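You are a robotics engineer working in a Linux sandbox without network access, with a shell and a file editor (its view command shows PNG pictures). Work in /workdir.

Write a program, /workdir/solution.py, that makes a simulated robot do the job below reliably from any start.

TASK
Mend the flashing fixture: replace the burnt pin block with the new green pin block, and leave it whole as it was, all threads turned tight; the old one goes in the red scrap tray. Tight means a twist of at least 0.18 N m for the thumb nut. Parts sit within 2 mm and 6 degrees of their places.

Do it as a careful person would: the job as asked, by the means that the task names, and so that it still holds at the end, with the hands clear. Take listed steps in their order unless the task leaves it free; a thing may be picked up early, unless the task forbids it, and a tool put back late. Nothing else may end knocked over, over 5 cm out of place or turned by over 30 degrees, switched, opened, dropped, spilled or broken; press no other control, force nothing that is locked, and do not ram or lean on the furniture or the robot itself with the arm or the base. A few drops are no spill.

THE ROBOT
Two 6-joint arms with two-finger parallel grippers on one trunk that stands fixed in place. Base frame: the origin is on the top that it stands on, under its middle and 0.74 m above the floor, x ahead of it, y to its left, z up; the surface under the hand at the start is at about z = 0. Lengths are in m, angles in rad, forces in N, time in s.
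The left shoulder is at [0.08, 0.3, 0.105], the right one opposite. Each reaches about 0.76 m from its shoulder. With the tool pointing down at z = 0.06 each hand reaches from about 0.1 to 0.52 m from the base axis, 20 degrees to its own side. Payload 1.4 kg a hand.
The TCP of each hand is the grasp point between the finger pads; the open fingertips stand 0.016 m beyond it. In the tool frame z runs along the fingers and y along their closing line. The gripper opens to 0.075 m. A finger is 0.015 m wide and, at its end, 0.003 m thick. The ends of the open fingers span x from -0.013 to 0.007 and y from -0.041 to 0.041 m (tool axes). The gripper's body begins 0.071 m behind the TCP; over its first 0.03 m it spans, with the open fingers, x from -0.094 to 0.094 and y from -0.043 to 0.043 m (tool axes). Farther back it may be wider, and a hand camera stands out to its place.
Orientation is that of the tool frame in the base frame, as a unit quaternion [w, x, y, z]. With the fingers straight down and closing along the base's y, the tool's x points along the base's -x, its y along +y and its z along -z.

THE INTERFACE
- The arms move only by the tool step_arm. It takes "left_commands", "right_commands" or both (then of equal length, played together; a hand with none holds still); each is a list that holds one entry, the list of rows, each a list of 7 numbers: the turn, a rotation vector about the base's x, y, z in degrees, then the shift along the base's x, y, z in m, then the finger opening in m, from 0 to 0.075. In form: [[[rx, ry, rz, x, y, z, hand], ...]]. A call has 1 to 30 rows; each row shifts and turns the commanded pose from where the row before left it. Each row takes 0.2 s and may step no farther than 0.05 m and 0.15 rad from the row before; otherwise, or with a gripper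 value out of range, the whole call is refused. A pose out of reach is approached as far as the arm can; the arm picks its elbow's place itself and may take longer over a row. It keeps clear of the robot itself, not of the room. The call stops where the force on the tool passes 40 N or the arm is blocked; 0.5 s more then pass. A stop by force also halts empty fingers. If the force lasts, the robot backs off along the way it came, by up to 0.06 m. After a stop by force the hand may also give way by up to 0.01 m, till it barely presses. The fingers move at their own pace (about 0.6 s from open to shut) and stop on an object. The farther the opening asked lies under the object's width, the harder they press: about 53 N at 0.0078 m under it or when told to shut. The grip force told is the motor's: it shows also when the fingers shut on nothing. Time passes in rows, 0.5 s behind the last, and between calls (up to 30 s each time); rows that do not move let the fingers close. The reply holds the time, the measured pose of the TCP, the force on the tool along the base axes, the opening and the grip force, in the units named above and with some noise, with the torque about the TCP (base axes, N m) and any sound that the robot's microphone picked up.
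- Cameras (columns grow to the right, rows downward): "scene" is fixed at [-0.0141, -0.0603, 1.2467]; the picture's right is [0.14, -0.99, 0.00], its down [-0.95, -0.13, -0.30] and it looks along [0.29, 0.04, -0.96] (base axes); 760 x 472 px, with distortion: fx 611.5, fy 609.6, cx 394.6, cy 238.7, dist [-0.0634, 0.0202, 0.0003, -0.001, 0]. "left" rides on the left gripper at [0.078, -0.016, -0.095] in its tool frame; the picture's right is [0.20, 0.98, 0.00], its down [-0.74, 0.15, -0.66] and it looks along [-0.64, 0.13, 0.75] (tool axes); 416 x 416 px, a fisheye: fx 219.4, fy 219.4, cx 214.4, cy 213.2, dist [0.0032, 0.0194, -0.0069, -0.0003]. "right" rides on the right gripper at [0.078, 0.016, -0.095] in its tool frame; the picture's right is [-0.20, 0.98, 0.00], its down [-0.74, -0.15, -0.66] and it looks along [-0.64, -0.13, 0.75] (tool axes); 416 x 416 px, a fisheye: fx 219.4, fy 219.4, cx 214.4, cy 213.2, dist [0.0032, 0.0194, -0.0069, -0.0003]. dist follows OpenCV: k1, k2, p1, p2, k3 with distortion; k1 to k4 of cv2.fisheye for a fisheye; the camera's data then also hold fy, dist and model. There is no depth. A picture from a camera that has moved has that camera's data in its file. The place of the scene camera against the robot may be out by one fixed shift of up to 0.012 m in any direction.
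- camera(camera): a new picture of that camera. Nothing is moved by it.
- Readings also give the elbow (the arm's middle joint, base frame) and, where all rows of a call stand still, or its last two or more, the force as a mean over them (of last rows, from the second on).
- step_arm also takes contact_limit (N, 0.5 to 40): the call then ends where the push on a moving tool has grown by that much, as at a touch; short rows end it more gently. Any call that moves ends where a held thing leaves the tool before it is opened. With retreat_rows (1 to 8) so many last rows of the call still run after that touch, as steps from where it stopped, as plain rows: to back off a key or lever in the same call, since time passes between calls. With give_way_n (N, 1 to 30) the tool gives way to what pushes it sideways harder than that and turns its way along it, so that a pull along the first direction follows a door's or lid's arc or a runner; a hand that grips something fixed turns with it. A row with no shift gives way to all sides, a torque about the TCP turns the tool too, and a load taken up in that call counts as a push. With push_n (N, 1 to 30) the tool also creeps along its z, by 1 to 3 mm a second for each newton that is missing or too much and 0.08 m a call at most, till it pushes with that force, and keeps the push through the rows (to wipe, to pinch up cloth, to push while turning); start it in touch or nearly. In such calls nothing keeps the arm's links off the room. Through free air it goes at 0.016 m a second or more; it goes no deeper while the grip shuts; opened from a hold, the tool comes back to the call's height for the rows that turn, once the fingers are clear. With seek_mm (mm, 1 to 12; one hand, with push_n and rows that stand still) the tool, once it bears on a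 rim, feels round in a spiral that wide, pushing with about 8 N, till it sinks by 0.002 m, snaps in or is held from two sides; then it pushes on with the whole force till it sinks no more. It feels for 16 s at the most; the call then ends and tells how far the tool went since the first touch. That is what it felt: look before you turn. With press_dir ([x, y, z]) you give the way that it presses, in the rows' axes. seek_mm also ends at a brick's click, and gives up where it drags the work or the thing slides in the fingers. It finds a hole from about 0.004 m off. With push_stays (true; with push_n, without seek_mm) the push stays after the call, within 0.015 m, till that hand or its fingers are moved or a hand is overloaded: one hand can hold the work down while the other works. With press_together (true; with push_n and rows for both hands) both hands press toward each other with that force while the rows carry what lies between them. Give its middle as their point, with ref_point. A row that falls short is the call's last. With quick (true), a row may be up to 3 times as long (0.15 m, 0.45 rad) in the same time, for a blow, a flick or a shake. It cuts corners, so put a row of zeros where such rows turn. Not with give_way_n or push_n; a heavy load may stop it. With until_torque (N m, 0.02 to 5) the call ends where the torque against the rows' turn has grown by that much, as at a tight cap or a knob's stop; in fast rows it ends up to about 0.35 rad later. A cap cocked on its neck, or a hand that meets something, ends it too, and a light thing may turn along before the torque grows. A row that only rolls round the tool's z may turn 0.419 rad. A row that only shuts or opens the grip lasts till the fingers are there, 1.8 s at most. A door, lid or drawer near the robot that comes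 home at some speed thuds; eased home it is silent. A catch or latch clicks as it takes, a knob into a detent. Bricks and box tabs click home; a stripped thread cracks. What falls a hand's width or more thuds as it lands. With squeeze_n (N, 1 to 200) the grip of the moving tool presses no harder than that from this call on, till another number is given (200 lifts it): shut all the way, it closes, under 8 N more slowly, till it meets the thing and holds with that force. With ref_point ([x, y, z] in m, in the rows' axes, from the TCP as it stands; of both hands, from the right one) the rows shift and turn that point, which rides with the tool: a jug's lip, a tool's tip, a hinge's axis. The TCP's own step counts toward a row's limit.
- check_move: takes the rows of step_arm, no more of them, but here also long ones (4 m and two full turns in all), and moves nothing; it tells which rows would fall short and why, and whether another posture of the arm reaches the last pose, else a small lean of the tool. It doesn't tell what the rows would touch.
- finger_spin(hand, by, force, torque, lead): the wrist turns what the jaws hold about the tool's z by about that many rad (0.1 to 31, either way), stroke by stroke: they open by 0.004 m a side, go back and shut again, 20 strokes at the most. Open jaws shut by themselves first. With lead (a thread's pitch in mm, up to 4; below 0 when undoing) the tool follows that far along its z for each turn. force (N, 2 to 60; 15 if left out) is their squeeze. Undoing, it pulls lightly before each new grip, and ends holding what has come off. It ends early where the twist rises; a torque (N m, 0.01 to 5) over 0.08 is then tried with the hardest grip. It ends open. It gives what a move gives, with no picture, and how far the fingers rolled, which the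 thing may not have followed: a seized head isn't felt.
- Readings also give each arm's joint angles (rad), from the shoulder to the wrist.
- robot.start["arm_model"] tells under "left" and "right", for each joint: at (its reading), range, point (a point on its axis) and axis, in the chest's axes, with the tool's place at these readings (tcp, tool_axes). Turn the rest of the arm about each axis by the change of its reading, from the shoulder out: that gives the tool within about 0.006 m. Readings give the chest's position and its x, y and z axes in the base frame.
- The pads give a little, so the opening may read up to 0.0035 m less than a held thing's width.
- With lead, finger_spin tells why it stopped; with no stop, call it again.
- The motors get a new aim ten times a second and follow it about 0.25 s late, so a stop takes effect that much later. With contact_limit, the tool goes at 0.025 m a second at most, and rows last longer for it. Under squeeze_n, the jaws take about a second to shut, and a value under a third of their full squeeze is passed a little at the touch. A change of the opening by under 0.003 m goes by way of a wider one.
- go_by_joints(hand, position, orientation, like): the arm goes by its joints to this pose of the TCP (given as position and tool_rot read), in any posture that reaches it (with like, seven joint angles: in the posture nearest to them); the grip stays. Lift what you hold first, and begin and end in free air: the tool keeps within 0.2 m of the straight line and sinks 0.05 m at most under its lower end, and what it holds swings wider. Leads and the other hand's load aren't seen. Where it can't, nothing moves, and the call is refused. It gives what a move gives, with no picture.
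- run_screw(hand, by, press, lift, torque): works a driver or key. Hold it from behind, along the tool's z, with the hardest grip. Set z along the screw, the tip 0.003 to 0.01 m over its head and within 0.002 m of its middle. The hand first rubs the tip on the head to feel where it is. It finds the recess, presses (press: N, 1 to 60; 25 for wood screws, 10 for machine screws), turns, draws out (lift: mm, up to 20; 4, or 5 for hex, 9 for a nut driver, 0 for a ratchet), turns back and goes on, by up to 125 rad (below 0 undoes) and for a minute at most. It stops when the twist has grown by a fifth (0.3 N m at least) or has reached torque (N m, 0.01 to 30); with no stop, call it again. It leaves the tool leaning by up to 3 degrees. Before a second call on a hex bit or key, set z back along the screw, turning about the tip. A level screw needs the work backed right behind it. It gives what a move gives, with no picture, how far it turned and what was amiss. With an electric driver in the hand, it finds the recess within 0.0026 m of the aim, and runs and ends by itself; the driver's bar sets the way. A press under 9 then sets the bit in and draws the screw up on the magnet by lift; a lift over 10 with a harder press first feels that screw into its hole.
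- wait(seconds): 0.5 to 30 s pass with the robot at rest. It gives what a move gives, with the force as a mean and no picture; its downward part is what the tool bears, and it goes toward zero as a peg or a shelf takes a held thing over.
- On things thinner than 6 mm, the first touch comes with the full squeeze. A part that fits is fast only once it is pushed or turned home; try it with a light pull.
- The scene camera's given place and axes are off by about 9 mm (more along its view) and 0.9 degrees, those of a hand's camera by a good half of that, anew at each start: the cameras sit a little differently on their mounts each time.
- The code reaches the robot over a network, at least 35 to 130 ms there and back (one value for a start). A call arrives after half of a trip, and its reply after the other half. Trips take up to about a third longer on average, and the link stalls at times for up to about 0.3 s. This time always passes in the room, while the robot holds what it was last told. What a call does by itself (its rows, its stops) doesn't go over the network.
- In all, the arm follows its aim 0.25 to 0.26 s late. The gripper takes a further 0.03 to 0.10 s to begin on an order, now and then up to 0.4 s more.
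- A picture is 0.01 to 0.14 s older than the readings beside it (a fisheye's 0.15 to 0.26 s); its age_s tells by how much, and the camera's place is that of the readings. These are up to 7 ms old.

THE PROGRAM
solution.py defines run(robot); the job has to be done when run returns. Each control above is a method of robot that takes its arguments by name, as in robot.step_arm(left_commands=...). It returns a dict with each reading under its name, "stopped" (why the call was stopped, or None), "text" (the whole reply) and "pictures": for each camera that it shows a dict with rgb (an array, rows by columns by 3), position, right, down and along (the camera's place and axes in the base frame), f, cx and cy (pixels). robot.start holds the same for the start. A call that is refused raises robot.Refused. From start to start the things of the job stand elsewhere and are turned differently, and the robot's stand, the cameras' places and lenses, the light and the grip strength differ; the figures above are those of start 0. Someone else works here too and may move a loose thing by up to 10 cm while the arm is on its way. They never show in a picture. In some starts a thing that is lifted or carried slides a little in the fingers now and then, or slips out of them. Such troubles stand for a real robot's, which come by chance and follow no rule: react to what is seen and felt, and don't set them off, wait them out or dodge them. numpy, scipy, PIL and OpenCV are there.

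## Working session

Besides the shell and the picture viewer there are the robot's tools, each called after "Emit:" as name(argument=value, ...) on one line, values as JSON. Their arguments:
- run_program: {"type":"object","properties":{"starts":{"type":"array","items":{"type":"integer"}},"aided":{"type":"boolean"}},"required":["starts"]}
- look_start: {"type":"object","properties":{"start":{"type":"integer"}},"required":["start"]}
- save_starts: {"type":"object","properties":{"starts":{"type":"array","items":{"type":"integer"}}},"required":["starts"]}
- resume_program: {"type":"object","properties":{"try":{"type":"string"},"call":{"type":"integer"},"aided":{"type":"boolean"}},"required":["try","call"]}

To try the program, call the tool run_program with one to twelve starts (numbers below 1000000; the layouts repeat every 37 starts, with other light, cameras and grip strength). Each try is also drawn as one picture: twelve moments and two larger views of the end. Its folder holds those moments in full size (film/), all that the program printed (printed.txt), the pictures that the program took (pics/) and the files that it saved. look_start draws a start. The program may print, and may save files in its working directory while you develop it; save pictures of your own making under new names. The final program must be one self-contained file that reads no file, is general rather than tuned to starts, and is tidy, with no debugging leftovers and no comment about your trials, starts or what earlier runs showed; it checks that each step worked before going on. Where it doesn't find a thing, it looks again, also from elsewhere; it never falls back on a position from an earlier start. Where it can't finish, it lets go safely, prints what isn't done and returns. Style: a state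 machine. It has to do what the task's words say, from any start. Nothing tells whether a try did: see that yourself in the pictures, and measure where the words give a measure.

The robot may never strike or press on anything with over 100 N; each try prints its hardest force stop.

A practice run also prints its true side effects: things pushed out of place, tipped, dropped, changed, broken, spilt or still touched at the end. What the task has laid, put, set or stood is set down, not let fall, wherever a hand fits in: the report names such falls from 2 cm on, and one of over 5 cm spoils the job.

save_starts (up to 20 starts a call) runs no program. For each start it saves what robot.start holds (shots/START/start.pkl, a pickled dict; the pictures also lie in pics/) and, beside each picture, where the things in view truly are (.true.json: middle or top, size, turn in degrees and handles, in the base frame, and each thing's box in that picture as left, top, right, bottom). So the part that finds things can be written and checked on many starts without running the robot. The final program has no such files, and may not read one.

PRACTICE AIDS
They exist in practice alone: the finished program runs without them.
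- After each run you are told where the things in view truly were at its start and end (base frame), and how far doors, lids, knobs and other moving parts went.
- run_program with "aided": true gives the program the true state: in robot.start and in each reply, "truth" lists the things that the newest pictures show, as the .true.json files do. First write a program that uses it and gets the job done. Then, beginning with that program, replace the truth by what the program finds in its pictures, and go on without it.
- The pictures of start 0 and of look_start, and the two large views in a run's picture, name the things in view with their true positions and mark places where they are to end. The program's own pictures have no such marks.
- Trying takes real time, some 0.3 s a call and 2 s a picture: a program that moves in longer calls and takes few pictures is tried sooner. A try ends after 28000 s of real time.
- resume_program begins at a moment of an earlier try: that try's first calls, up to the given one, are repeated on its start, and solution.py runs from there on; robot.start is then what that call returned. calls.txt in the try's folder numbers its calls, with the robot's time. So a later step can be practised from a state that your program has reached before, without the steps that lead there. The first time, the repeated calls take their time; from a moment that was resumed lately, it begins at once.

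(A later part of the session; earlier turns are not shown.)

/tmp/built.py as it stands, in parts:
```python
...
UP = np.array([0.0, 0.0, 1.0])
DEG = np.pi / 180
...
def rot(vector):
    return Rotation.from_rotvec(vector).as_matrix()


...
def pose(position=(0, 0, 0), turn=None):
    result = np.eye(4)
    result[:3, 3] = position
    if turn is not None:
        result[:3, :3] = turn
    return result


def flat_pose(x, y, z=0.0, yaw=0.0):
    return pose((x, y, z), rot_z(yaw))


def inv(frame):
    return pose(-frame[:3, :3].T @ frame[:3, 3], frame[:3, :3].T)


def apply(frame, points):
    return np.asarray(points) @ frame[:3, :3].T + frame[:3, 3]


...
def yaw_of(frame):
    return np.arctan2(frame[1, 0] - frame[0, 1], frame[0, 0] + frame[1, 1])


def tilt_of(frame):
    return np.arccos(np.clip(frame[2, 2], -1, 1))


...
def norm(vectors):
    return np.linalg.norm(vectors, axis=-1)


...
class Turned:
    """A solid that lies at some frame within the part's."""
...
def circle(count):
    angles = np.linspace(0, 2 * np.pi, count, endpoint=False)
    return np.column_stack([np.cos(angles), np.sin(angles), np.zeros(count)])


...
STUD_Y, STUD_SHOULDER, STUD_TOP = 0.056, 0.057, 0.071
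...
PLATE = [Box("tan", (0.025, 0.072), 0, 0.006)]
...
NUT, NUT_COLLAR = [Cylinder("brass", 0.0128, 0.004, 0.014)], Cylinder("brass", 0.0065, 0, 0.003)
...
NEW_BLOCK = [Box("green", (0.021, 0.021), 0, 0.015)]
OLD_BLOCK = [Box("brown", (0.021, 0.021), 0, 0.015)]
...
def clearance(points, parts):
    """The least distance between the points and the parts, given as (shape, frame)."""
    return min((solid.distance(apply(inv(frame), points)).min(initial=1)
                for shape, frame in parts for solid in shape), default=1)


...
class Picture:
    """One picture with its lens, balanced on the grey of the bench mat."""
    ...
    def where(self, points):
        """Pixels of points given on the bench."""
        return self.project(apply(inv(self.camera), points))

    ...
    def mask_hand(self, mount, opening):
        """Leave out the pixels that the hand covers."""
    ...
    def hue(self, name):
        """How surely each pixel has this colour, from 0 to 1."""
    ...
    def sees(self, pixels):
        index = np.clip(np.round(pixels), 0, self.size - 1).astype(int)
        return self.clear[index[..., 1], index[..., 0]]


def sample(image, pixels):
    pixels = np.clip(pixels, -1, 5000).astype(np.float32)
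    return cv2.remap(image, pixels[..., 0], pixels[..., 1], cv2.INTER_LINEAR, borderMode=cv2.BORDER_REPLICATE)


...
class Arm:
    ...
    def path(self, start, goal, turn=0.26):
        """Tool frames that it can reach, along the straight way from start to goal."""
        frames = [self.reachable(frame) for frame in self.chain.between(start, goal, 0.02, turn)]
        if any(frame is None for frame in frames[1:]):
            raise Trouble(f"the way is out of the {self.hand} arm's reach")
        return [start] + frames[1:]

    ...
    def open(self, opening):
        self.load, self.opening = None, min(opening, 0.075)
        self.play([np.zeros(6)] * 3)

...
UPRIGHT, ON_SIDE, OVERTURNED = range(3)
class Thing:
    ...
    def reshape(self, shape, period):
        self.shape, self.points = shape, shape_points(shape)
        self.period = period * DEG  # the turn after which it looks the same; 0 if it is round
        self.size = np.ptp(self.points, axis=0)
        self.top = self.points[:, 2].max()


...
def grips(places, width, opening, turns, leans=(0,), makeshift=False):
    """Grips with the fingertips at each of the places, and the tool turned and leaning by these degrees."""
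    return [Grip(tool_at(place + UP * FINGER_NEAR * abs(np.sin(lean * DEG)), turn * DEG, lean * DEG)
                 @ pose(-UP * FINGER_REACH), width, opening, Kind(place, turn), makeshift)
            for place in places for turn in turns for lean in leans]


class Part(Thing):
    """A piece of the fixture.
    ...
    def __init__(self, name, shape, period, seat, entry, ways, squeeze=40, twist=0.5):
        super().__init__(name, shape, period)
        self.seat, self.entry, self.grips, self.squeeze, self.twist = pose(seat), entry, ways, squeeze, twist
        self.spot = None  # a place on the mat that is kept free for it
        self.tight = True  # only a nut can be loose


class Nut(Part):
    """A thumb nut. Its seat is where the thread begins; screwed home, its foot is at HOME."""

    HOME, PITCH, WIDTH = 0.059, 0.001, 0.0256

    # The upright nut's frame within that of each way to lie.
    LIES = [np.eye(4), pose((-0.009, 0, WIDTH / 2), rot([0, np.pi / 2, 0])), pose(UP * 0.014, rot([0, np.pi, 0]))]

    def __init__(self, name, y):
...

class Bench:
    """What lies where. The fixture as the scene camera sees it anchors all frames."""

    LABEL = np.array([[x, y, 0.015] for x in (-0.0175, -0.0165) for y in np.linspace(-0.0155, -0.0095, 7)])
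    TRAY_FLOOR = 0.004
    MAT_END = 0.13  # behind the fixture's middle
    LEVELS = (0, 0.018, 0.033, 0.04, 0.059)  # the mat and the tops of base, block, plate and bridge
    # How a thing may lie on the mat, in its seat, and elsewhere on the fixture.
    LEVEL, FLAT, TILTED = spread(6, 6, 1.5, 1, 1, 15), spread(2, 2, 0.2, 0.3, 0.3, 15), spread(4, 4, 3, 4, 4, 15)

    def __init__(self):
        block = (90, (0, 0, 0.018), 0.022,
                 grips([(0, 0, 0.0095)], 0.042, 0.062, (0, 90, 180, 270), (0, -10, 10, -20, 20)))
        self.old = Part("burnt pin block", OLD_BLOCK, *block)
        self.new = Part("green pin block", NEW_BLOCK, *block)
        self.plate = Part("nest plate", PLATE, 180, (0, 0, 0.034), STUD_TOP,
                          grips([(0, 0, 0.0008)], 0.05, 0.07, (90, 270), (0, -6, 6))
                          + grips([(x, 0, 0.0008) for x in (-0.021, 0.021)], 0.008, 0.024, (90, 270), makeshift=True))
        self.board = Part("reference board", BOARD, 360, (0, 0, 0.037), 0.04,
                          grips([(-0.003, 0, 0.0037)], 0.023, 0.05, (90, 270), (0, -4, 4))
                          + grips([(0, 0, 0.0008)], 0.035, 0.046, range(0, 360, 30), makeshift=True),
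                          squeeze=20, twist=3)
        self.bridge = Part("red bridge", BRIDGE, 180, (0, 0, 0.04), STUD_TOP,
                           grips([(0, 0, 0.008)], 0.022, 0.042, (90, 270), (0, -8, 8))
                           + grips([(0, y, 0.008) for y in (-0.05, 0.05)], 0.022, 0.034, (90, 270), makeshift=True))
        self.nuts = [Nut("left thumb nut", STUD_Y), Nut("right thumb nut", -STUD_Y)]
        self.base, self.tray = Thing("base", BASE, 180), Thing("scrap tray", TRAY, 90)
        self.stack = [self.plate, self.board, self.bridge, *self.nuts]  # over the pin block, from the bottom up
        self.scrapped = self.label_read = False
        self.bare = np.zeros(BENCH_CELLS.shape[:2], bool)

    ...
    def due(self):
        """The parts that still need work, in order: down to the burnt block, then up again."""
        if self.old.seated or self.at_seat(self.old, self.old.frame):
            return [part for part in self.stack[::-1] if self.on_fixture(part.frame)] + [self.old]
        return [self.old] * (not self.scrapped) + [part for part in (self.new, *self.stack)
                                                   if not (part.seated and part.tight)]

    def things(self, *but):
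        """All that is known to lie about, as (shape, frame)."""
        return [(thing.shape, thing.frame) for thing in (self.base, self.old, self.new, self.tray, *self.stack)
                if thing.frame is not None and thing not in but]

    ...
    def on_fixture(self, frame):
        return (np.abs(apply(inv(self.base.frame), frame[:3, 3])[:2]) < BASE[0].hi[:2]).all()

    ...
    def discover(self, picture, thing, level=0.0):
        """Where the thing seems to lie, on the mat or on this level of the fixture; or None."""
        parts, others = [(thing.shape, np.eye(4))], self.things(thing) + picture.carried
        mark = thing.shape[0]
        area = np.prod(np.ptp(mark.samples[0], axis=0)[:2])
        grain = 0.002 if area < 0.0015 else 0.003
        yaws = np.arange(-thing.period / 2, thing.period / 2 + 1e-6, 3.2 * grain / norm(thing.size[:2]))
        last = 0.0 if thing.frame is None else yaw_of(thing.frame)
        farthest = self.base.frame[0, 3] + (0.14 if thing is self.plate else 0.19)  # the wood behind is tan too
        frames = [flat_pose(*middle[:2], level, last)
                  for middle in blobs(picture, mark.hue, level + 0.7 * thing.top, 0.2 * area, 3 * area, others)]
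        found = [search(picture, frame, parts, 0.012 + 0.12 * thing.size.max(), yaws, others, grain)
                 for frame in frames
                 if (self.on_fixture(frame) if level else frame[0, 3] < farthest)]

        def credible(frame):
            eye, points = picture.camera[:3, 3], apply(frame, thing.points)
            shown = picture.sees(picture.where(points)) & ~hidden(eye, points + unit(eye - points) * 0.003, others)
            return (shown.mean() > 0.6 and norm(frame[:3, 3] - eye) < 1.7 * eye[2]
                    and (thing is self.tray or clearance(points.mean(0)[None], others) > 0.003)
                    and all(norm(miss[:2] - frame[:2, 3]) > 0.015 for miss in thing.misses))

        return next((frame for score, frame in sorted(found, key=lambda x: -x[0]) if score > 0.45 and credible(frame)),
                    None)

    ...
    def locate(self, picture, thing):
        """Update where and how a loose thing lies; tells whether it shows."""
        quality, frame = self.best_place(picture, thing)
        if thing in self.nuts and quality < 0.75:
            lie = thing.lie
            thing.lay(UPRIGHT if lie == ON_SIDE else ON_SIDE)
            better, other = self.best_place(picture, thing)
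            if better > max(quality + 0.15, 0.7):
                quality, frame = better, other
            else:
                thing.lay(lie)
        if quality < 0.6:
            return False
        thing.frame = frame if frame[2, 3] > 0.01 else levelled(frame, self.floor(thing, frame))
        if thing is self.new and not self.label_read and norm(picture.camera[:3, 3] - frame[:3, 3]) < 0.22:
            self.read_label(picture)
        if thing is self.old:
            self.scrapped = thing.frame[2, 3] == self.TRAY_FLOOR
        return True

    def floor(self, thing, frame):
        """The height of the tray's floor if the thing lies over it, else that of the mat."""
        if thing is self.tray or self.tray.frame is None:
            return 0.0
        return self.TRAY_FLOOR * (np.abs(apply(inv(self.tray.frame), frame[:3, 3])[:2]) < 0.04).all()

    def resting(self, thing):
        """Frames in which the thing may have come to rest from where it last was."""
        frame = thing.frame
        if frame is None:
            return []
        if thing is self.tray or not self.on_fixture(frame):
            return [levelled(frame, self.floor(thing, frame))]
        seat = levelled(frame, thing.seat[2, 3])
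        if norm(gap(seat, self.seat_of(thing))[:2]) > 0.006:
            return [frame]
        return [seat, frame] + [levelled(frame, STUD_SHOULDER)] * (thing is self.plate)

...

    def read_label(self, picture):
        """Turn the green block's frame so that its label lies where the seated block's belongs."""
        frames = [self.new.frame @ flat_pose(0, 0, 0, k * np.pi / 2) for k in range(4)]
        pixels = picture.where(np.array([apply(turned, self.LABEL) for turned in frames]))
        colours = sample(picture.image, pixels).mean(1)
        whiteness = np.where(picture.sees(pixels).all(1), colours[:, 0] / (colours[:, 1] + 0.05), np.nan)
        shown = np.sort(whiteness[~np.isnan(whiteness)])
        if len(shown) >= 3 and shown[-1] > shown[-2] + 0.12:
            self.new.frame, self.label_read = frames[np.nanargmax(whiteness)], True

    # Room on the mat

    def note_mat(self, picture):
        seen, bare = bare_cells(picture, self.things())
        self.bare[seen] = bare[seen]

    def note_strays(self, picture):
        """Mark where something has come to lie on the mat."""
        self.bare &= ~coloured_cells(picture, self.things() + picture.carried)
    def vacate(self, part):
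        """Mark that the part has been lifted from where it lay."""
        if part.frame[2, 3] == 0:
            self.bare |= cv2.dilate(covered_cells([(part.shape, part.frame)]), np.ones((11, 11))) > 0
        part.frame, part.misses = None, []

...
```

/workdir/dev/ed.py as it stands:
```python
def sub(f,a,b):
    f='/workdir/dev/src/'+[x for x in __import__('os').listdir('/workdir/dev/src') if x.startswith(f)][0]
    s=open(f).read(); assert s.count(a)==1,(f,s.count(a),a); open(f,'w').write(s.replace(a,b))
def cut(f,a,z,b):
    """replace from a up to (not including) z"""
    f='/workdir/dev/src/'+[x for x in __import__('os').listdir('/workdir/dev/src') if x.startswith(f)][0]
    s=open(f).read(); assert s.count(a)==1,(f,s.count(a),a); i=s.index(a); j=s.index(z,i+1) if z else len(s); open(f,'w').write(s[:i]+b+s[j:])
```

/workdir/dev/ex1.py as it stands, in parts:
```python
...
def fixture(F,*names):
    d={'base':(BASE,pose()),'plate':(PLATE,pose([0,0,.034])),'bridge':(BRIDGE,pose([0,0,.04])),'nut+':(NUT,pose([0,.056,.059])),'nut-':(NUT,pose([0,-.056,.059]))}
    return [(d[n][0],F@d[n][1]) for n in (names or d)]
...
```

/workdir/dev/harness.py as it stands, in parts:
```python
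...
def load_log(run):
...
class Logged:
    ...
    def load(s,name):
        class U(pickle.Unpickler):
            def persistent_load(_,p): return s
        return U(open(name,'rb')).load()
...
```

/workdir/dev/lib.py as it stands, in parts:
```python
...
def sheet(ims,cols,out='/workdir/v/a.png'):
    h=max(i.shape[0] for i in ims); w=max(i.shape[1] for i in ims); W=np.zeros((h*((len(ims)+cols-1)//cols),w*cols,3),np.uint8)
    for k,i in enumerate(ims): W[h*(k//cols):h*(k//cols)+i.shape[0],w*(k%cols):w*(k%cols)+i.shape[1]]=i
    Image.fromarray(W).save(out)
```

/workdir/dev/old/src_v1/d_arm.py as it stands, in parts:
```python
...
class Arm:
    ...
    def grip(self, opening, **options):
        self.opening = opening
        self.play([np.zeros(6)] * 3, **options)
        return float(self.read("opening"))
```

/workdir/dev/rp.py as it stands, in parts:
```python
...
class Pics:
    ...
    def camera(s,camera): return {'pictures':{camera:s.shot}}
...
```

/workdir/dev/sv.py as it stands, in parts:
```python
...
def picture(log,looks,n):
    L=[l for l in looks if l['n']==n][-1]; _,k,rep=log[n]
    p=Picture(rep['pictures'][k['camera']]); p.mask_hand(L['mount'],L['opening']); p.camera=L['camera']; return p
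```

```bash
cd /workdir; cat dev/src/f_plan.py; cat dev/devrun.py; cat dev/ed.py; cat dev/wrapper.py; cat dev/rp.py; ls runs | tail -5
```

```text
# ---------------------------------------------------------------- planning

Hold = namedtuple("Hold", "effort arm grip")


class Planner:
    """Chooses arms, grips, parking spots and routes."""

    def __init__(self, bench, arms):
        self.bench, self.arms = bench, arms
        self.failures = Counter()  # by part, arm and kind of grip, where the part now lies
        self.bad_spots = []  # where a part could not be put down

    def effort(self, arm, grip, part, frame):
        """How awkward it is to hold the part like this at that frame; infinite if it cannot be done."""
        bench, tool, seated = self.bench, frame @ grip.tool, self.bench.at_seat(part, frame)
        across = -arm.side * tool[1, 3]  # towards the other arm
        if across > 0.11 or (seated and grip.makeshift):
            return np.inf
        slack = arm.slack(raised(tool, bench.headroom(part, frame)))
        if slack < -2 * DEG or arm.slack(tool) < DEG:
            return np.inf
        points = apply(tool, hand_points(grip.opening))
        room = 0.012 if seated else min(clearance(points, bench.things(part)), 0.012)
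        if room < 0.002:
            return np.inf
        lean = 0 if grip.makeshift or part.lie != UPRIGHT else tilt_of(tool[:3, :3] @ DOWN)
        stretch = norm(tool[:2, 3] - arm.chain.points[0, :2])  # far out the arm is soft
        return (np.exp(1 - slack / (4 * DEG)) + lean / (15 * DEG) + 0.012 / room - 1
                + 100 * bench.overreach(points) + 20 * max(across - 0.07, 0) + 25 * max(stretch - 0.4, 0))

    def holds(self, part, frames):
        """Each arm and grip with its least effort over these frames; without frames any proper grip will do."""
        return [Hold(min((self.effort(arm, grip, part, frame) for frame in frames),
                         default=np.inf if grip.makeshift else 0), arm, grip)
                for arm in self.arms for grip in part.grips]

    @staticmethod
    def easiest(holds):
        return sorted((hold for hold in holds if hold.effort < np.inf), key=lambda hold: hold.effort)

    def choose_hold(self, part, to_goal):
        """How to take the part: with a grip that also serves at its goal if there is one."""
        here = self.holds(part, [part.frame])
        there = self.holds(part, self.bench.goals(part)) if to_goal else here
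        relay = 3 + min(b.effort for b in there)
        whole = [a._replace(effort=a.effort + (relay if a.grip.makeshift else min(b.effort, relay))
                            + 2.5 * self.failures[part, a.arm, a.grip.kind]) for a, b in zip(here, there)]
        for hold in self.easiest(whole):
            if hold.arm.clears_body(part.frame @ hold.grip.tool):
                return hold
        raise Trouble(f"no hand can take the {part.name} to where it has to go")

    def choose_goal(self, arm, grip, part):
        """The goal frame for the part in this grip, or None if it had better be taken afresh."""
        goals = self.bench.goals(part)
        efforts = [self.effort(arm, grip, part, goal) for goal in goals]
        least = min(efforts, default=np.inf)
        if least < 4 or least < 4 + min(hold.effort for hold in self.holds(part, goals)):
            return goals[np.argmin(efforts)]
        return None

    def choose_spot(self, arm, grip, part):
        """A free spot where this grip can put the part down and, if possible, from which it can be taken on."""
        onward = {}
        for hold in self.easiest(self.holds(part, self.bench.goals(part))):
            onward.setdefault((hold.arm, hold.grip.kind), hold)
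        least = min((hold.effort for hold in onward.values()), default=0)
        kept = [part.spot] if part.spot is not None and self.bench.is_free(part, part.spot) else []
        best = (np.inf, None)
        for spot in (kept + self.bench.free_spots(part, grip))[:1500]:
            effort, then = self.effort(arm, grip, part, spot), 20
            if effort < best[0] and all(norm(gap(spot, bad)[:2]) > 0.025 for bad in self.bad_spots):
                for hold in onward.values():
                    if hold.effort - least < min(then, best[0] - effort):
                        then = min(then, hold.effort - least + self.effort(hold.arm, hold.grip, part, spot))
                best = min(best, (effort + then, spot), key=lambda x: x[0])
            if best[0] < 1.5:
                break
        if best[1] is None:
            raise Trouble(f"there is no room to put the {part.name} down")
        return best[1]

    def spinner(self, nut):
        """The arm that best reaches the nut through a whole stroke."""
        place = (self.bench.seat_of(nut) @ nut.grips[0].tool)[:3, 3]
        return max(self.arms, key=lambda arm: arm.slack(tool_at(place, arm.chain.bearing(place))))

    def route(self, arm, goal):
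        """Tool frames from where the arm is to the goal: up, across as low as is clear, and down."""
        start, others = arm.tool(), self.bench.things()
        points = hand_points(max(arm.opening, float(arm.read("opening"))))
        if arm.load:
            points = np.vstack([points, apply(arm.hold, arm.load.points)])
        for height in np.arange(max(start[2, 3], goal[2, 3]), 0.2, 0.008):
            over = [raised(frame, height - frame[2, 3]) for frame in (start, goal)]
            across = arm.path(*over)
            swept = np.vstack([apply(frame, points) for frame in across])
            if swept[:, 2].min() > 0.033 and clearance(swept[swept[:, 2] < 0.1], others) > 0.014:
                return arm.path(start, over[0])[1:] + across[1:] + arm.path(over[1], goal)[1:]
        raise Trouble(f"the {arm.hand} arm has no clear way")


"""Development runner: traces the states, logs all calls, dumps the state at each transition."""
import sys,os,pickle,time,json,traceback
sys.path.insert(0,'/workdir/dev')
import numpy as np
import lib
from lib import *
from harness import Logged
CFG=json.load(open('/workdir/dev/cfg.json')) if os.path.exists('/workdir/dev/cfg.json') else {}
def tstr(r,name):
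    if 'nut' in name: name='thumb nut'
    t=r.truth(name) or []
    return ' '.join(f"{(np.array(x['centre'])*1000).round(1).tolist()} y{x['yaw']} t{x['tilt']}" for x in t)
def hooks(r,N):
    V=CFG.get('verbose')
    r.looks=[]
    tb=Arm.take_bearings
    def take(self,p,parts,others=(),least=.55):
        cam=p.camera; f=tb(self,p,parts,others,least)
        r.looks.append(dict(n=N(),hand=self.hand,before=cam,camera=p.camera,mount=self.mount,opening=float(self.read('opening')),parts=parts,others=others,quality=f.quality,count=f.count,step=f.step,pixels=getattr(f,'pixels',None),met=getattr(f,'met',None),hold=self.hold if self.load else None,load=self.load and self.load.name,tool=self.tool(),doubt=self.tool_doubt()))
        return f
    Arm.take_bearings=take
    lo=Arm.lower
    def lower(self,tool,expected,**k):
        x=lo(self,tool,expected,**k); print(f'    [{N()}] lower {x} z-expected {(self.tool()[2,3]-expected)*1000:.1f} xy {gap(self.tool(),tool)[:2]*1000}'); return x
    Arm.lower=lower
    nh=Job.nut_height
    def nut_height(self,nut):
        h=nh(self,nut); r.nh.append(f'{h*1000:.1f}/{nut.frame[2,3]*1000:.1f}'); return h
    Job.nut_height=nut_height; r.nh=[]
    ss=Bench.shows_seated
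    def shows_seated(self,pictures,part):
        x=ss(self,pictures,part); o=[]
        for picture in pictures:
            q,f=self.fit(picture,part,self.seat_of(part),self.FLAT); off=gap(f,self.seat_of(part)); o.append(f'{off[:2]*1000} {off[5]/DEG:.1f} q{q:.2f}')
        print(f'    [{N()}] seat off',*o,x); return x
    Bench.shows_seated=shows_seated
def drops(r,N):
    """Practice only: lets loads go at random moments of their travel."""
    rng=np.random.default_rng([CFG.get('seed',0),int(abs(r.start['left_position'][0])*1e6),int(abs(r.start['right_position'][1])*1e6),int(r.start['pictures']['scene']['f']*10)])
    tv=Job.travel; seen=set()
    def travel(self,goal):
        a=self.arm
        if a.load:
            key=(a.load.name,self.visits['grasp',a.load],self.visits['unscrew',a.load])
            new=key not in seen; seen.add(key)
            if new and rng.random()<CFG['drops'].get(a.load.name.split()[-1],0) and self.troubles[a.load]<4:
                steps=a.steps([a.reading_for(t) for t in self.planner.route(a,goal)],.025)+[np.zeros(6)]*2
                k=int(rng.integers(1,len(steps)-1)); first=max(0,k-26)
                if first: a.play(steps[:first])
                rows=a.rows(steps[first:k+2]); R=rows[a.hand+'_commands'][0]
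                for row in R[k-first:]: row[6]=min(a.grip.width+.008,.075)
                a.link.call('step_arm',**rows); print(f'    [{N()}] DROP {a.load.name} row {k}/{len(steps)}')
                a.aim=a.reading(); a.play([np.zeros(6)]*5); a.play([np.zeros(6)]*5)
        return tv(self,goal)
    Job.travel=travel
def go(robot):
    out=sys.stdout; sys.stdout=open('trace.txt','w',buffering=1)
    try: go2(robot)
    except Exception: traceback.print_exc(file=sys.stdout); raise
    finally:
        sys.stdout.close(); sys.stdout=out
        print(*[l[:90] for l in open('trace.txt') if not l.startswith(('[',' ')) and not (CFG.get('drops') and 'slipped' in l)][-4:],sep='')
def go2(robot):
    r=Logged(robot); n0=0; hooks(r,lambda:n0+len(r.log)-1)
    if CFG.get('drops'): drops(r,lambda:n0+len(r.log)-1)
    os.makedirs('st',exist_ok=True)
    try:
        if CFG.get('resume'):
            job,name,n0=r.load(CFG['resume']); name=CFG.get('state') or name; state=getattr(job,name)
            if CFG.get('exec'): exec(CFG['exec'])
        else:
            job=Job(r); state=job.begin
        while state:
            n=n0+len(r.log)-1; t=time.time(); name=state.__name__
            r.dump((job,name,n),f'st/{n:04d}_{name}.pkl')
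            state=job.advance(state)
            p=job.part
            if name not in('choose','deliver'):
                print(f"[{n}] {name} {job.arm.hand[0]} {p.name if p else ''} {job.link.reply.get('time_s',0):.0f}s/{time.time()-t:.0f}s",tstr(r,p.name) if p else '',flush=True)
            if r.nh: print('    nut',*r.nh); r.nh.clear()
            if CFG.get('exp') and name=='allot': __import__(CFG['exp']).go(job,r); break
            if CFG.get('stop') and eval(CFG['stop']): break
    finally:
        r.save(); pickle.dump(r.looks,open('looks.pkl','wb'))
def sub(f,a,b):
    f='/workdir/dev/src/'+[x for x in __import__('os').listdir('/workdir/dev/src') if x.startswith(f)][0]
    s=open(f).read(); assert s.count(a)==1,(f,s.count(a),a); open(f,'w').write(s.replace(a,b))
def cut(f,a,z,b):
    """replace from a up to (not including) z"""
    f='/workdir/dev/src/'+[x for x in __import__('os').listdir('/workdir/dev/src') if x.startswith(f)][0]
    s=open(f).read(); assert s.count(a)==1,(f,s.count(a),a); i=s.index(a); j=s.index(z,i+1) if z else len(s); open(f,'w').write(s[:i]+b+s[j:])
import sys; sys.path.insert(0,'/workdir/dev')
import devrun
def run(robot):
    devrun.go(robot)
"""Replay pictures of an untraced run on the state of a traced one."""
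from lib import *
from harness import *
class Pics:
    class Refused(Exception): pass
    def __init__(s,traced,run): s.start=pickle.load(open(traced+'/log.pkl','rb'))[0][2]; s.run=run
    def camera(s,camera): return {'pictures':{camera:s.shot}}
    def check_move(s,**k): return {'text':''}
    def set(s,job,n,opening):
        f=glob.glob(f'{s.run}/pics/{n:03d}_*.png')[0]; hand=f.split('_')[-1][:-4]
        s.shot=dict(json.load(open(f[:-3]+'json')),rgb=np.asarray(Image.open(f).convert('RGB')))
        fr=lambda p:pose(p['position'],squared_up(np.column_stack([p['right'],p['down'],p['along']])))
        r0=pose(s.start[hand+'_position'],Rotation.from_quat(np.roll(s.start[hand+'_tool_rot'],-1)).as_matrix())
        rd=fr(s.shot)@inv(inv(r0)@fr(s.start['pictures'][hand]))
        job.link.reply=dict(job.link.reply,**{hand+'_position':rd[:3,3],hand+'_tool_rot':np.roll(Rotation.from_matrix(rd[:3,:3]).as_quat(),1),hand+'_opening':opening})
        job.arm=job.arms[hand=='right']
def setup(traced,state,run):
    p=Pics('../runs/'+traced,'../runs/'+run); r=Logged(p); job,_,_=r.load(f'../runs/{traced}/st/{state}.pkl'); return p,job
034_start95
034_start96
034_start97
034_start98
034_start99
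```

```bash
cd /workdir/dev; cat drops.py; python3 drops.py 034 | cut -c1-200
```

```text
import sys,glob,re
for f in sorted(glob.glob(f'/workdir/runs/{sys.argv[1]}_*/trace.txt')):
    L=open(f).read().splitlines(); print('==',f.split('/')[-2])
    for i,l in enumerate(L):
        if 'slipped' in l:
            rec=[x for x in L[i+1:i+5] if ' recover ' in x or ' check ' in x]
            d=[x for x in L[max(0,i-2):i] if 'DROP' in x]; nxt=[]
            for x in L[i+3:i+60]:
                if 'slipped' in x: break
                m=re.match(r'\[\d+\] (\w+)',x)
                if m and m[1]!='recover':
                    nxt.append(m[1][:2])
                    if m[1] in('park','seat','discard'): break
                elif not m and not x.startswith(' '): nxt.append('!')
            if rec: print('  ',l.split(':')[0][:18].ljust(18),d[0].split()[-1] if d else 'real',rec[0].split()[0],re.sub(r'\.0','',rec[-1].split('s ',1)[-1].split('s ')[-1]),''.join(x+' ' for x in nxt[:14]))
== 034_start100
   park, red bridge   7/15 [170] [236, 38, 10] y-91 t0 ch fi pi gr 
   park, reference bo 2/16 [195] [352, 36, 42] y-95 t4 ch pi gr 
   park, reference bo 5/16 [218] [327, 73, 44] y-107 t0 ch pi gr pa 
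   park, nest plate   5/16 [266] [273, -29, 20] y-72 t175 ch fi pi gr 
   discard, burnt pin 6/18 [289] [368, 72, 31] y118 t168 ch pi gr pa 
   park, burnt pin bl 5/15 [358] [300, 228, 9] y29 t180 ch pi gr pa 
   park, burnt pin bl 2/15 [424] [291, 224, 9] y52 t180 ch pi gr 
   park, burnt pin bl 10/21 [447] [282, 234, 9] y2 t180 ch pi gr pa 
== 034_start111
   seat, green pin bl 7/30 [295] [377, 118, 9] y151 t0 ch pi gr se 
== 034_start112
   park, red bridge   11/15 [167] [212, 179, 10] y-129 t0 ch pi gr 
   park, reference bo 1/15 [190] [303, 38, 42] y-90 t4 ch pi gr 
   park, reference bo 10/14 [215] [238, -115, 4] y41 t180 ch ! fi ch ! fi ch ! fi ch ! fi ch ! 
== 034_start113
   park, red bridge   12/22 [186] [250, 142, 11] y-121 t90 ch ! fi ch ! fi ch ! fi ch ! fi ch ! 
== 034_start114
   park, red bridge   8/10 [162] [372, 49, 10] y-81 t0 ch pi gr pa 
   seat, green pin bl 1/18 [263] [254, 202, 9] y-120 t0 ch pi gr 
   seat, green pin bl 16/18 [283] [294, 52, 32] y-95 t0 ch pi gr 
   seat, green pin bl 1/5 [299] [296, 50, 32] y-95 t0 ch pi gr 
   seat, green pin bl 1/5 [320] [299, 48, 32] y-95 t0 ch pi gr se 
   seat, nest plate   7/13 [369] [228, 24, 3] y-90 t0 ch pi gr 
   park, nest plate   5/7 [389] [198, 44, 3] y-100 t0 ch pi gr se 
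   seat, red bridge   8/13 [519] [386, 25, 10] y-73 t180 ch ! pi ch ! pi ch pi fi pi fi pi fi pi 
== 034_start90
   park, red bridge   11/15 [167] [180, 69, 10] y-149 t0 ch pi gr 
   park, reference bo 7/13 [190] [217, -155, 4] y-57 t0 ch fi pi gr 
   park, nest plate   6/12 [212] [213, -50, 3] y-91 t0 ch pi gr di 
   seat, green pin bl 20/30 [285] [412, -5, 9] y-36 t0 ch pi gr 
   seat, green pin bl real [305] [312, -66, 32] y-41 t0 ch pi gr se 
   park, nest plate   4/6 [349] [213, -43, 3] y-92 t0 ch pi gr pa 
   seat, nest plate   3/13 [398] [200, -35, 3] y-89 t0 ch pi gr 
   seat, nest plate   8/13 [419] [156, -53, 3] y-90 t180 ch pi gr se 
== 034_start94
   park, reference bo 1/15 [218] [347, 43, 42] y-95 t4 ch pi gr 
   park, reference bo 3/15 [247] [357, 39, 43] y-99 t10 ch pi gr 
   park, reference bo 7/15 [279] [328, 101, 44] y-88 t0 ch pi gr 
   park, reference bo 11/13 [301] [264, 78, 4] y-28 t0 ch pi gr 
   park, nest plate   15/17 [321] [201, 211, 3] y-123 t0 ch pi gr 
   discard, burnt pin 15/19 [345] [436, -167, 13] y-31 t0 ch pi pi gr se 
== 034_start95
   park, red bridge   12/16 [161] [219, -186, 10] y-83 t0 ch pi gr pa 
   seat, green pin bl 5/23 [254] [409, -92, 9] y24 t0 ch pi gr se 
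   seat, nest plate   7/13 [304] [196, -4, 3] y-95 t180 ch pi gr se 
== 034_start96
   park, red bridge   17/22 [144] [257, 186, 10] y-150 t0 ch pi gr pa 
   discard, burnt pin 10/29 [221] [222, 49, 15] y131 t0 ch ! fi ch ! fi ch ! fi ch ! fi ch ! 
== 034_start97
   park, nest plate   10/12 [241] [195, 49, 3] y-90 t0 ch pi gr di 
   seat, green pin bl 19/25 [296] [302, 33, 42] y-46 t88 ch fi pi fi ! pi ch pi fi pi ! gr ch ! 
== 034_start98
   discard, burnt pin 23/32 [251] [381, -306, 13] y-102 t180 ch pi pi pi gr 
   seat, green pin bl 20/29 [280] [224, -82, 15] y-102 t180 ch ! fi ch ! fi ch ! fi ch ! fi ch ! 
== 034_start99
   park, reference bo 8/15 [207] [229, -45, 4] y-108 t0 ch pi gr pa 
   discard, burnt pin 14/27 [257] [246, -69, 11] y-166 t168 ch pi gr 
   discard, burnt pin 16/22 [279] [314, -117, 13] y55 t180 ch fi pi pi pi gr se 
   seat, nest plate   7/15 [344] [214, -8, 9] y-103 t7 ch pi gr 
   park, nest plate   2/8 [370] [214, -18, 8] y-102 t12 ch fi ! pi ch fi pi gr pa 
   seat, nest plate   6/15 [442] [197, -10, 3] y-112 t0 ch pi gr pa 
   seat, reference bo 5/13 [539] [225, -33, 4] y-1 t0 ch pi gr pa 
```

```bash
cd /workdir/dev; cp -r src src_bak8; cat > /tmp/e1.py <<'EOF'
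import sys; sys.path.insert(0,'/workdir/dev')
from ed import *
cut('e_','class Nut(Part):','class Bench:','''class Tumbler(Part):
    """A part that the hand can set upright again. Its foot shows only when it lies on its side."""

    def __init__(self, name, shape, period, seat, entry, ways, height, foot=()):
        super().__init__(name, shape, period, seat, entry, ways)
        width, opening = ways[0].width, ways[0].opening
        side, over = pose((-0.009, 0, width / 2), rot([0, np.pi / 2, 0])), pose(UP * height, rot([0, np.pi, 0]))
        # For each way to lie: the upright part's frame within it, its shape, period and grips.
        self.lies = [(np.eye(4), shape, period, ways),
                     (side, [Turned(solid, side) for solid in (*shape, *foot)], 360,
                      grips([(0, 0, width / 2 - 0.006)], width, opening, [0], [-37])
                      + grips([(0, 0, width / 2 - 0.005)], width, opening, (0, 180), makeshift=True)),
                     (over, [Turned(solid, over) for solid in shape], period,
                      grips([(0, 0, height - 0.012)], width, opening, range(0, 360, 90), [-35])
                      + grips([(0, 0, height - 0.011)], width, opening, range(0, 360, period or 30), makeshift=True))]

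    def lay(self, lie):
        """Take it to lie this way. If it has tumbled, the grips that lean serve to tip it."""
        self.lie, (_, shape, period, self.grips) = lie, self.lies[lie]
        self.reshape(shape, period)

    def tip(self, grip):
        """Take it to lie a quarter turn nearer upright; returns its new frame within the old."""
        change = flat_pose(0, 0, 0, grip.kind.turn * DEG) @ self.lies[self.lie][0] @ inv(self.lies[self.lie - 1][0])
        self.lay(self.lie - 1)
        return change


class Nut(Tumbler):
    """A thumb nut. Its seat is where the thread begins; screwed home, its foot is at HOME."""

    HOME, PITCH, WIDTH = 0.059, 0.001, 0.0256

    def __init__(self, name, y):
        super().__init__(name, NUT, 0, (0, y, 0.065), STUD_TOP,
                         grips([(0, 0, 0.006)], self.WIDTH, 0.046, range(0, 360, 30)), 0.014, [NUT_COLLAR])


''')
sub('e_','''(0, -10, 10, -20, 20)))
        self.old = Part("burnt pin block", OLD_BLOCK, *block)
        self.new = Part("green pin block", NEW_BLOCK, *block)''','''(0, -10, 10, -20, 20)), 0.018)
        self.old = Tumbler("burnt pin block", OLD_BLOCK, *block)
        self.new = Tumbler("green pin block", NEW_BLOCK, *block)''')
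sub('e_','''        self.tight = True  # only a nut can be loose
''','''        self.tight = True  # only a nut can be loose
        self.handled = False
''')
sub('e_','''    LEVELS = (0, 0.018, 0.033, 0.04, 0.059)  # the mat and the tops of base, block, plate and bridge
    # How a thing may lie on the mat, in its seat, and elsewhere on the fixture.''','''    LEVELS = (0, 0.006, 0.018, 0.033, 0.04, 0.059)  # the mat, the parked plate and the fixture's tiers
    # How a thing may lie on the mat, in its seat, and on top of another.''')
sub('e_','''            return [part for part in self.stack[::-1] if self.on_fixture(part.frame)] + [self.old]''',
'''            return [part for part in self.stack[::-1] if part.frame[2, 3] > 0] + [self.old]''')
sub('e_','''        """Where the thing seems to lie, on the mat or on this level of the fixture; or None."""''','''        """Where the thing seems to lie, on the mat or, at this level, on something else; or None."""''')
sub('e_','''np.prod(np.ptp(mark.samples[0], axis=0)[:2])''','''np.prod(np.sort(np.ptp(mark.samples[0], axis=0))[1:])''')
sub('e_','''                 for frame in frames
                 if (self.on_fixture(frame) if level else frame[0, 3] < farthest)]''','''                 for frame in frames
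                 if (clearance(frame[None, :3, 3], self.things(thing)) < 0.015 if level else frame[0, 3] < farthest)]''')
sub('e_','''        if thing in self.nuts and quality < 0.75:''','''        if quality < 0.75 and isinstance(thing, Tumbler) and thing.handled:''')
sub('e_','''        if thing is self.new and not self.label_read and norm(picture.camera[:3, 3] - frame[:3, 3]) < 0.22:
            self.read_label(picture)
        if thing is self.old:
            self.scrapped = thing.frame[2, 3] == self.TRAY_FLOOR
        return True
''','''        if thing in self.stack and thing.frame[2, 3] == 0:
            thing.spot = None
        if thing is self.new and thing.lie == UPRIGHT and not self.label_read:
            self.read_top(picture)
        if thing is self.old:
            self.scrapped &= self.in_tray(thing)
        return True

    def in_tray(self, part):
        return part.frame[2, 3] == self.TRAY_FLOOR
''')
cut('e_','    def floor(self, thing, frame):','    def resting(','''    def floor(self, thing, frame):
        """The height of what the thing lies on when off the fixture: the tray, the parked plate or the mat."""
        for under, half, height in ((self.tray, 0.04, self.TRAY_FLOOR), (self.plate, PLATE[0].hi[:2], self.plate.top)):
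            if (thing not in (under, self.tray) and under.frame is not None
                    and (np.abs(apply(inv(under.frame), frame[:3, 3])[:2]) < half).all()):
                return height
        return 0.0

''')
cut('e_','    def read_label(self, picture):','    # Room on the mat','''    def read_top(self, picture):
        """Turn the green block's frame so that its label lies where the seated block's belongs.

        If there is plain green where its pins should be, it lies upside down.
        """
        block = self.new
        pins = picture.where(apply(block.frame, 0.008 * circle(12) + UP * block.top))[None]
        if norm(picture.camera[:3, 3] - block.frame[:3, 3]) > 0.22:
            return
        if block.handled and picture.sees(pins).all() and sample(picture.hue("green"), pins).mean() > 0.8:
            return block.lay(OVERTURNED)
        frames = [block.frame @ flat_pose(0, 0, 0, k * np.pi / 2) for k in range(4)]
        pixels = picture.where(np.array([apply(turned, self.LABEL) for turned in frames]))
        colours = sample(picture.image, pixels).mean(1)
        whiteness = np.where(picture.sees(pixels).all(1), colours[:, 0] / (colours[:, 1] + 0.05), np.nan)
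        shown = np.sort(whiteness[~np.isnan(whiteness)])
        if len(shown) >= 3 and shown[-1] > shown[-2] + 0.12:
            block.frame, self.label_read = frames[np.nanargmax(whiteness)], True

''')
sub('e_','''        part.frame, part.misses = None, []''','''        part.frame, part.misses, part.handled = None, [], True''')
EOF
python3 /tmp/e1.py; cat pm.py; ls ../runs/034_start98/pics | tail -5; grep -n "green" ../runs/034_start98/trace.txt | head -20; grep -n "green" ../runs/034_start97/trace.txt | head -20; cat harness.py lib.py
```

```text
import sys,glob,cv2,numpy as np
from PIL import Image
run=sys.argv[1]; cols=int(sys.argv[2]); sc=float(sys.argv[3]); l,t,r,b=map(int,sys.argv[4].split(','))
ims=[]
for n in sys.argv[5:]:
    f=glob.glob(f'/workdir/runs/{run}/pics/{int(n):03d}_*.png')[0]
    im=np.array(Image.open(f).convert('RGB'))[t:b,l:r]; im=cv2.resize(im,None,fx=sc,fy=sc,interpolation=cv2.INTER_CUBIC)
    cv2.putText(im,n,(3,14),0,.5,(255,255,0),1); ims.append(im)
h,w=ims[0].shape[:2]; W=np.zeros((h*((len(ims)+cols-1)//cols),w*cols,3),np.uint8)
for k,i in enumerate(ims): W[h*(k//cols):h*(k//cols)+h,w*(k%cols):w*(k%cols)+w]=i
Image.fromarray(W).save('/workdir/v/a.png')
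542_right.png
544_right.json
544_right.png
548_right.json
548_right.png
37:[255] pick r green pin block 521s/6s [210.0, -187.0, 9.0] y70.0 t0
38:[258] pick r green pin block 529s/7s [204.0, -191.0, 9.0] y70.0 t0
39:[261] pick r green pin block 551s/23s [204.0, -191.0, 9.0] y70.0 t0
40:[275] grasp r green pin block 555s/6s [205.0, -188.0, 21.0] y70.0 t1
41:    [279] DROP green pin block row 20/29
42:seat, green pin block: it slipped out of the fingers
43:[278] seat r green pin block 564s/10s [224.0, -82.0, 15.0] y-102.0 t180
44:[280] recover r green pin block 567s/3s [224.0, -82.0, 15.0] y-102.0 t180
45:[282] check r green pin block 567s/2s [224.0, -82.0, 15.0] y-102.0 t180
46:find, green pin block: the green pin block was not found
47:[283] find l green pin block 639s/85s [224.0, -82.0, 15.0] y-102.0 t180
48:[316] recover l green pin block 640s/1s [224.0, -82.0, 15.0] y-102.0 t180
49:[317] check l green pin block 640s/2s [224.0, -82.0, 15.0] y-102.0 t180
50:find, green pin block: the green pin block was not found
51:[318] find r green pin block 714s/84s [224.0, -82.0, 15.0] y-102.0 t180
52:[351] recover r green pin block 715s/1s [224.0, -82.0, 15.0] y-102.0 t180
53:[352] check r green pin block 715s/1s [224.0, -82.0, 15.0] y-102.0 t180
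54:find, green pin block: the green pin block was not found
55:[353] find l green pin block 788s/87s [224.0, -82.0, 15.0] y-102.0 t180
56:[386] recover l green pin block 790s/1s [224.0, -82.0, 15.0] y-102.0 t180
35:[276] pick l green pin block 555s/5s [383.0, 97.0, 9.0] y153.0 t0
36:[279] pick l green pin block 558s/4s [381.0, 135.0, 9.0] y152.0 t0
37:[282] pick l green pin block 573s/17s [381.0, 135.0, 9.0] y152.0 t0
38:[291] grasp l green pin block 577s/6s [382.0, 134.0, 15.0] y152.0 t0
39:    [295] DROP green pin block row 19/25
40:seat, green pin block: it slipped out of the fingers
41:[294] seat l green pin block 585s/9s [302.0, 33.0, 42.0] y-46.0 t88
42:[296] recover l green pin block 588s/2s [302.0, 33.0, 42.0] y-46.0 t88
43:[298] check l green pin block 588s/3s [302.0, 33.0, 42.0] y-46.0 t88
44:[299] find l green pin block 595s/10s [302.0, 33.0, 42.0] y-46.0 t88
45:[304] pick l green pin block 598s/5s [302.0, 33.0, 42.0] y-46.0 t88
46:[306] find l green pin block 606s/11s [302.0, 33.0, 42.0] y-46.0 t88
47:pick, green pin block: it does not show under the hand
48:[311] pick l green pin block 615s/12s [302.0, 33.0, 42.0] y-46.0 t88
49:[315] recover l green pin block 619s/3s [302.0, 33.0, 42.0] y-46.0 t88
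50:[317] check l green pin block 619s/4s [302.0, 33.0, 42.0] y-46.0 t88
51:[319] pick l green pin block 624s/7s [302.0, 33.0, 42.0] y-46.0 t88
52:[321] find l green pin block 632s/10s [302.0, 33.0, 42.0] y-46.0 t88
53:[327] pick r green pin block 654s/22s [302.0, 33.0, 42.0] y-39.0 t89
54:grasp, green pin block: the fingers have missed it
"""Development wrapper: logs every call, and can replay a log."""
import pickle,os
def load_log(run):
    import glob,numpy as np
    from PIL import Image
    log=pickle.load(open(run+'/log.pkl','rb')); cams=[(k['camera'],r) for n,k,r in log if n=='camera']
    fs=sorted(glob.glob(run+'/pics/*.png'),key=lambda f:int(os.path.basename(f).split('_')[0])); fs=fs[len(fs)-len(cams):]
    for f,(c,r) in zip(fs,cams):
        assert f.endswith(c+'.png'),(f,c)
        if r['pictures'][c]['rgb'] is None: r['pictures'][c]['rgb']=np.asarray(Image.open(f).convert('RGB'))
    return log
class Logged:
    def __init__(s,robot):
        s.robot=robot; s.start=robot.start; s.Refused=robot.Refused; s.log=[('start',{},robot.start)]
    def __getattr__(s,name):
        if name.startswith('__'): raise AttributeError(name)
        def f(**k):
            r=getattr(s.robot,name)(**k); q=r
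            if name=='camera':
                q=dict(r,pictures={c:dict(p,rgb=None) for c,p in r['pictures'].items()})
            s.log.append((name,k,q)); return r
        return f
    def save(s): pickle.dump(s.log,open('log.pkl','wb'))
    def truth(s,name):
        for e in s.log[::-1]:
            t=e[-1].get('truth')
            if t:
                t=[x for x in (t['things'] if isinstance(t,dict) else t) if x['name']==name and 'centre' in x]
                if t: return t
    def dump(s,obj,name):
        class P(pickle.Pickler):
            def persistent_id(_,o): return 'robot' if o is s else None
        with open(name,'wb') as f: P(f).dump(obj)
    def load(s,name):
        class U(pickle.Unpickler):
            def persistent_load(_,p): return s
        return U(open(name,'rb')).load()
class Replay:
    """Plays a log back, whatever is asked."""
    class Refused(Exception): pass
    def __init__(s,path): s.log=load_log(os.path.dirname(path)); s.start=s.log[0][2]; s.i=0
    def __getattr__(s,name):
        if name.startswith('__'): raise AttributeError(name)
        def f(**k):
            s.i+=1; assert s.log[s.i][0]==name,(s.i,name,s.log[s.i][0]); return s.log[s.i][2]
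        return f
import glob,pickle,sys,time,json
from PIL import Image
SRC=''.join(open(f).read() for f in sorted(glob.glob('/workdir/dev/src/*.py')))
open('/tmp/built.py','w').write(SRC)
exec(compile(SRC,'/tmp/built.py','exec'))
np.set_printoptions(precision=2,suppress=True,linewidth=200)
def draw(pic,fits,S=2):
    im=cv2.resize(pic.rgb,None,fx=S,fy=S,interpolation=cv2.INTER_CUBIC)
    for f in fits:
        if hasattr(f,'pixels'):
            for p,g in zip(f.pixels,f.met): cv2.circle(im,tuple(np.round((p+.5)*S-.5).astype(int).tolist()),1,(0,255,0) if g else (255,0,255),-1)
    return im
def truths(i):
    d={}
    for c in('scene','left','right'):
        for x in json.load(open(f'/workdir/shots/{i}/pics/000_{c}.true.json'))['things']:
            if 'centre' in x: d[x['name']]=x
    return d
def topview(pic,frame,half,z,res=.0001):
    """base +x up, base +y left"""
    t=np.arange(half,-half,-res); g=np.stack(np.meshgrid(t,t,[z],indexing='ij'),-1)[:,:,0]
    px=pic.where(apply(frame,g)).astype(np.float32)
    im=cv2.remap(pic.rgb,px[...,0],px[...,1],cv2.INTER_CUBIC)
    return im
def grid(im,half,step=.005):
    im=im.copy(); n=len(im)
    for v in np.arange(-20,21)*step:
        k=int(round((half-v)/(2*half)*n))
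        if 0<=k<n: im[k,::6]=im[::6,k]=(255,0,0) if abs(v)<1e-9 else (0,255,255)
    return im
def sheet(ims,cols,out='/workdir/v/a.png'):
    h=max(i.shape[0] for i in ims); w=max(i.shape[1] for i in ims); W=np.zeros((h*((len(ims)+cols-1)//cols),w*cols,3),np.uint8)
    for k,i in enumerate(ims): W[h*(k//cols):h*(k//cols)+i.shape[0],w*(k%cols):w*(k%cols)+i.shape[1]]=i
    Image.fromarray(W).save(out)
```

```bash
cd /workdir/dev; diff -r src src_bak8 | grep -c '^[<>]'; grep -n "class Tumbler" src/e_bench.py; ls ../runs/034_start98/pics/*.png | sed 's/.*\///' | awk -F_ '$1>250 && $1<320' | tr '\n' ' '; ls ../runs/034_start98/st | awk -F_ '$1>250 && $1<320' | tr '\n' ' '
```

```text
110
49:class Tumbler(Part):
252_right.png 254_right.png 259_right.png 263_right.png 265_right.png 276_right.png 279_right.png 281_right.png 286_right.png 293_right.png 298_right.png 301_right.png 304_right.png 308_right.png 310_right.png 316_right.png 0251_recover.pkl 0253_check.pkl 0254_choose.pkl 0255_pick.pkl 0257_choose.pkl 0258_pick.pkl 0260_choose.pkl 0261_pick.pkl 0275_grasp.pkl 0278_deliver.pkl 0278_seat.pkl 0280_recover.pkl 0282_check.pkl 0283_find.pkl 0316_recover.pkl 0317_check.pkl 0318_find.pkl 
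```

```bash
cd /workdir/dev; cat > t27.py <<'EOF'
"""locate a part in the pictures after a state: t27.py RUN STATE PART LAST"""
from lib import *
from harness import *
def fresh(run,state):
    log=load_log('../runs/'+run)
    class R: start=log[0][2]; Refused=Exception
    job,_,n=Logged(R).load(f'../runs/{run}/st/{state}.pkl'); old=job.bench; b=Bench()
    for x,y in zip((b.base,b.tray,b.old,b.new,*b.stack),(old.base,old.tray,old.old,old.new,*old.stack)):
        x.frame,x.seated=y.frame,y.seated
    b.scrapped,b.label_read,b.bare=old.scrapped,old.label_read,old.bare
    return b,log,n
def pics(run,log,a,z):
    for l in pickle.load(open(f'../runs/{run}/looks.pkl','rb')):
        if a<l['n']<=z and len(l['parts'][0][0])>3:
            p=Picture(log[l['n']][2]['pictures'][l['hand']]); p.mask_hand(l['mount'],l['opening']); p.camera=l['camera']; yield l['n'],p
if __name__=='__main__':
    run,state,part,z=sys.argv[1:5]
    b,log,n=fresh(run,state); t=getattr(b,part); t.handled=True; f0=t.frame; ims=[]
    for k,p in pics(run,log,n,int(z)):
        t.frame=f0; b.label_read=False
        if hasattr(t,'lay'): t.lay(0)
        t0=time.time(); ok=b.locate(p,t)
        print(k,ok,t.lie,b.label_read,t.frame[:3,3]*1000,f'yaw {yaw_of(t.frame)/DEG:.0f} tilt {tilt_of(t.frame)/DEG:.0f} {time.time()-t0:.1f}s')
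        im=p.rgb.copy()
        if ok:
            for q in p.where(apply(t.frame,t.points)): cv2.circle(im,tuple(np.round(q).astype(int).tolist()),0,(255,0,255),-1)
        ims.append(im)
    sheet(ims[:8],4)
EOF
python3 t27.py 034_start98 0282_check new 305; cp ../v/a.png ../v/b.png; grep -n -A3 "DROP burnt" ../runs/034_start96/trace.txt | head; ls ../runs/034_start96/st | grep check | head -8 | tr '\n' ' '; python3 t27.py 034_start97 0298_check new 321
```

```text
283 True 2 False [206.16 -86.71   6.  ] yaw -12 tilt 0 0.3s
285 True 0 False [206.92 -85.17   6.  ] yaw -12 tilt 0 0.3s
287 False 0 False [314.04 -80.73  60.95] yaw 22 tilt 0 0.2s
289 True 0 False [204.49 -85.16   6.  ] yaw -12 tilt 0 0.5s
292 True 0 False [206.86 -89.17   6.  ] yaw -12 tilt 0 0.4s
294 False 0 False [314.04 -80.73  60.95] yaw 22 tilt 0 0.3s
296 True 0 False [205.47 -88.13   6.  ] yaw -12 tilt 0 0.3s
299 False 0 False [314.04 -80.73  60.95] yaw 22 tilt 0 0.3s
301 True 0 False [207.4  -83.34   6.  ] yaw -13 tilt 0 0.4s
303 True 0 False [206.41 -85.49   6.  ] yaw -13 tilt 0 0.3s
34:    [220] DROP burnt pin block row 10/29
35-discard, burnt pin block: it slipped out of the fingers
36-[219] discard r burnt pin block 471s/8s [222.0, 49.0, 15.0] y131.0 t0
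37-[221] recover r burnt pin block 473s/1s [222.0, 49.0, 15.0] y131.0 t0
0084_check.pkl 0129_check.pkl 0146_check.pkl 0174_check.pkl 0200_check.pkl 0222_check.pkl 0257_check.pkl 0292_check.pkl 299 True 1 False [322.06  27.12  19.43] yaw 58 tilt 7 1.8s
301 True 1 False [311.11  33.6   33.08] yaw -123 tilt 3 1.5s
303 True 1 False [319.65  26.34  18.07] yaw -120 tilt 1 1.7s
306 True 1 False [320.58  24.57  20.19] yaw -123 tilt 8 2.1s
308 False 0 False [314.22  34.5   67.69] yaw 0 tilt 0 0.6s
310 True 1 False [321.56  29.22  19.98] yaw 60 tilt 5 1.6s
313 True 1 False [321.87  27.63  19.93] yaw 59 tilt 6 1.7s
315 True 1 False [322.1   28.15  21.02] yaw 56 tilt 6 1.7s
318 True 1 False [322.11  28.3   20.12] yaw 57 tilt 5 1.8s
321 True 1 False [319.92  24.67  20.56] yaw -122 tilt 7 2.4s
```

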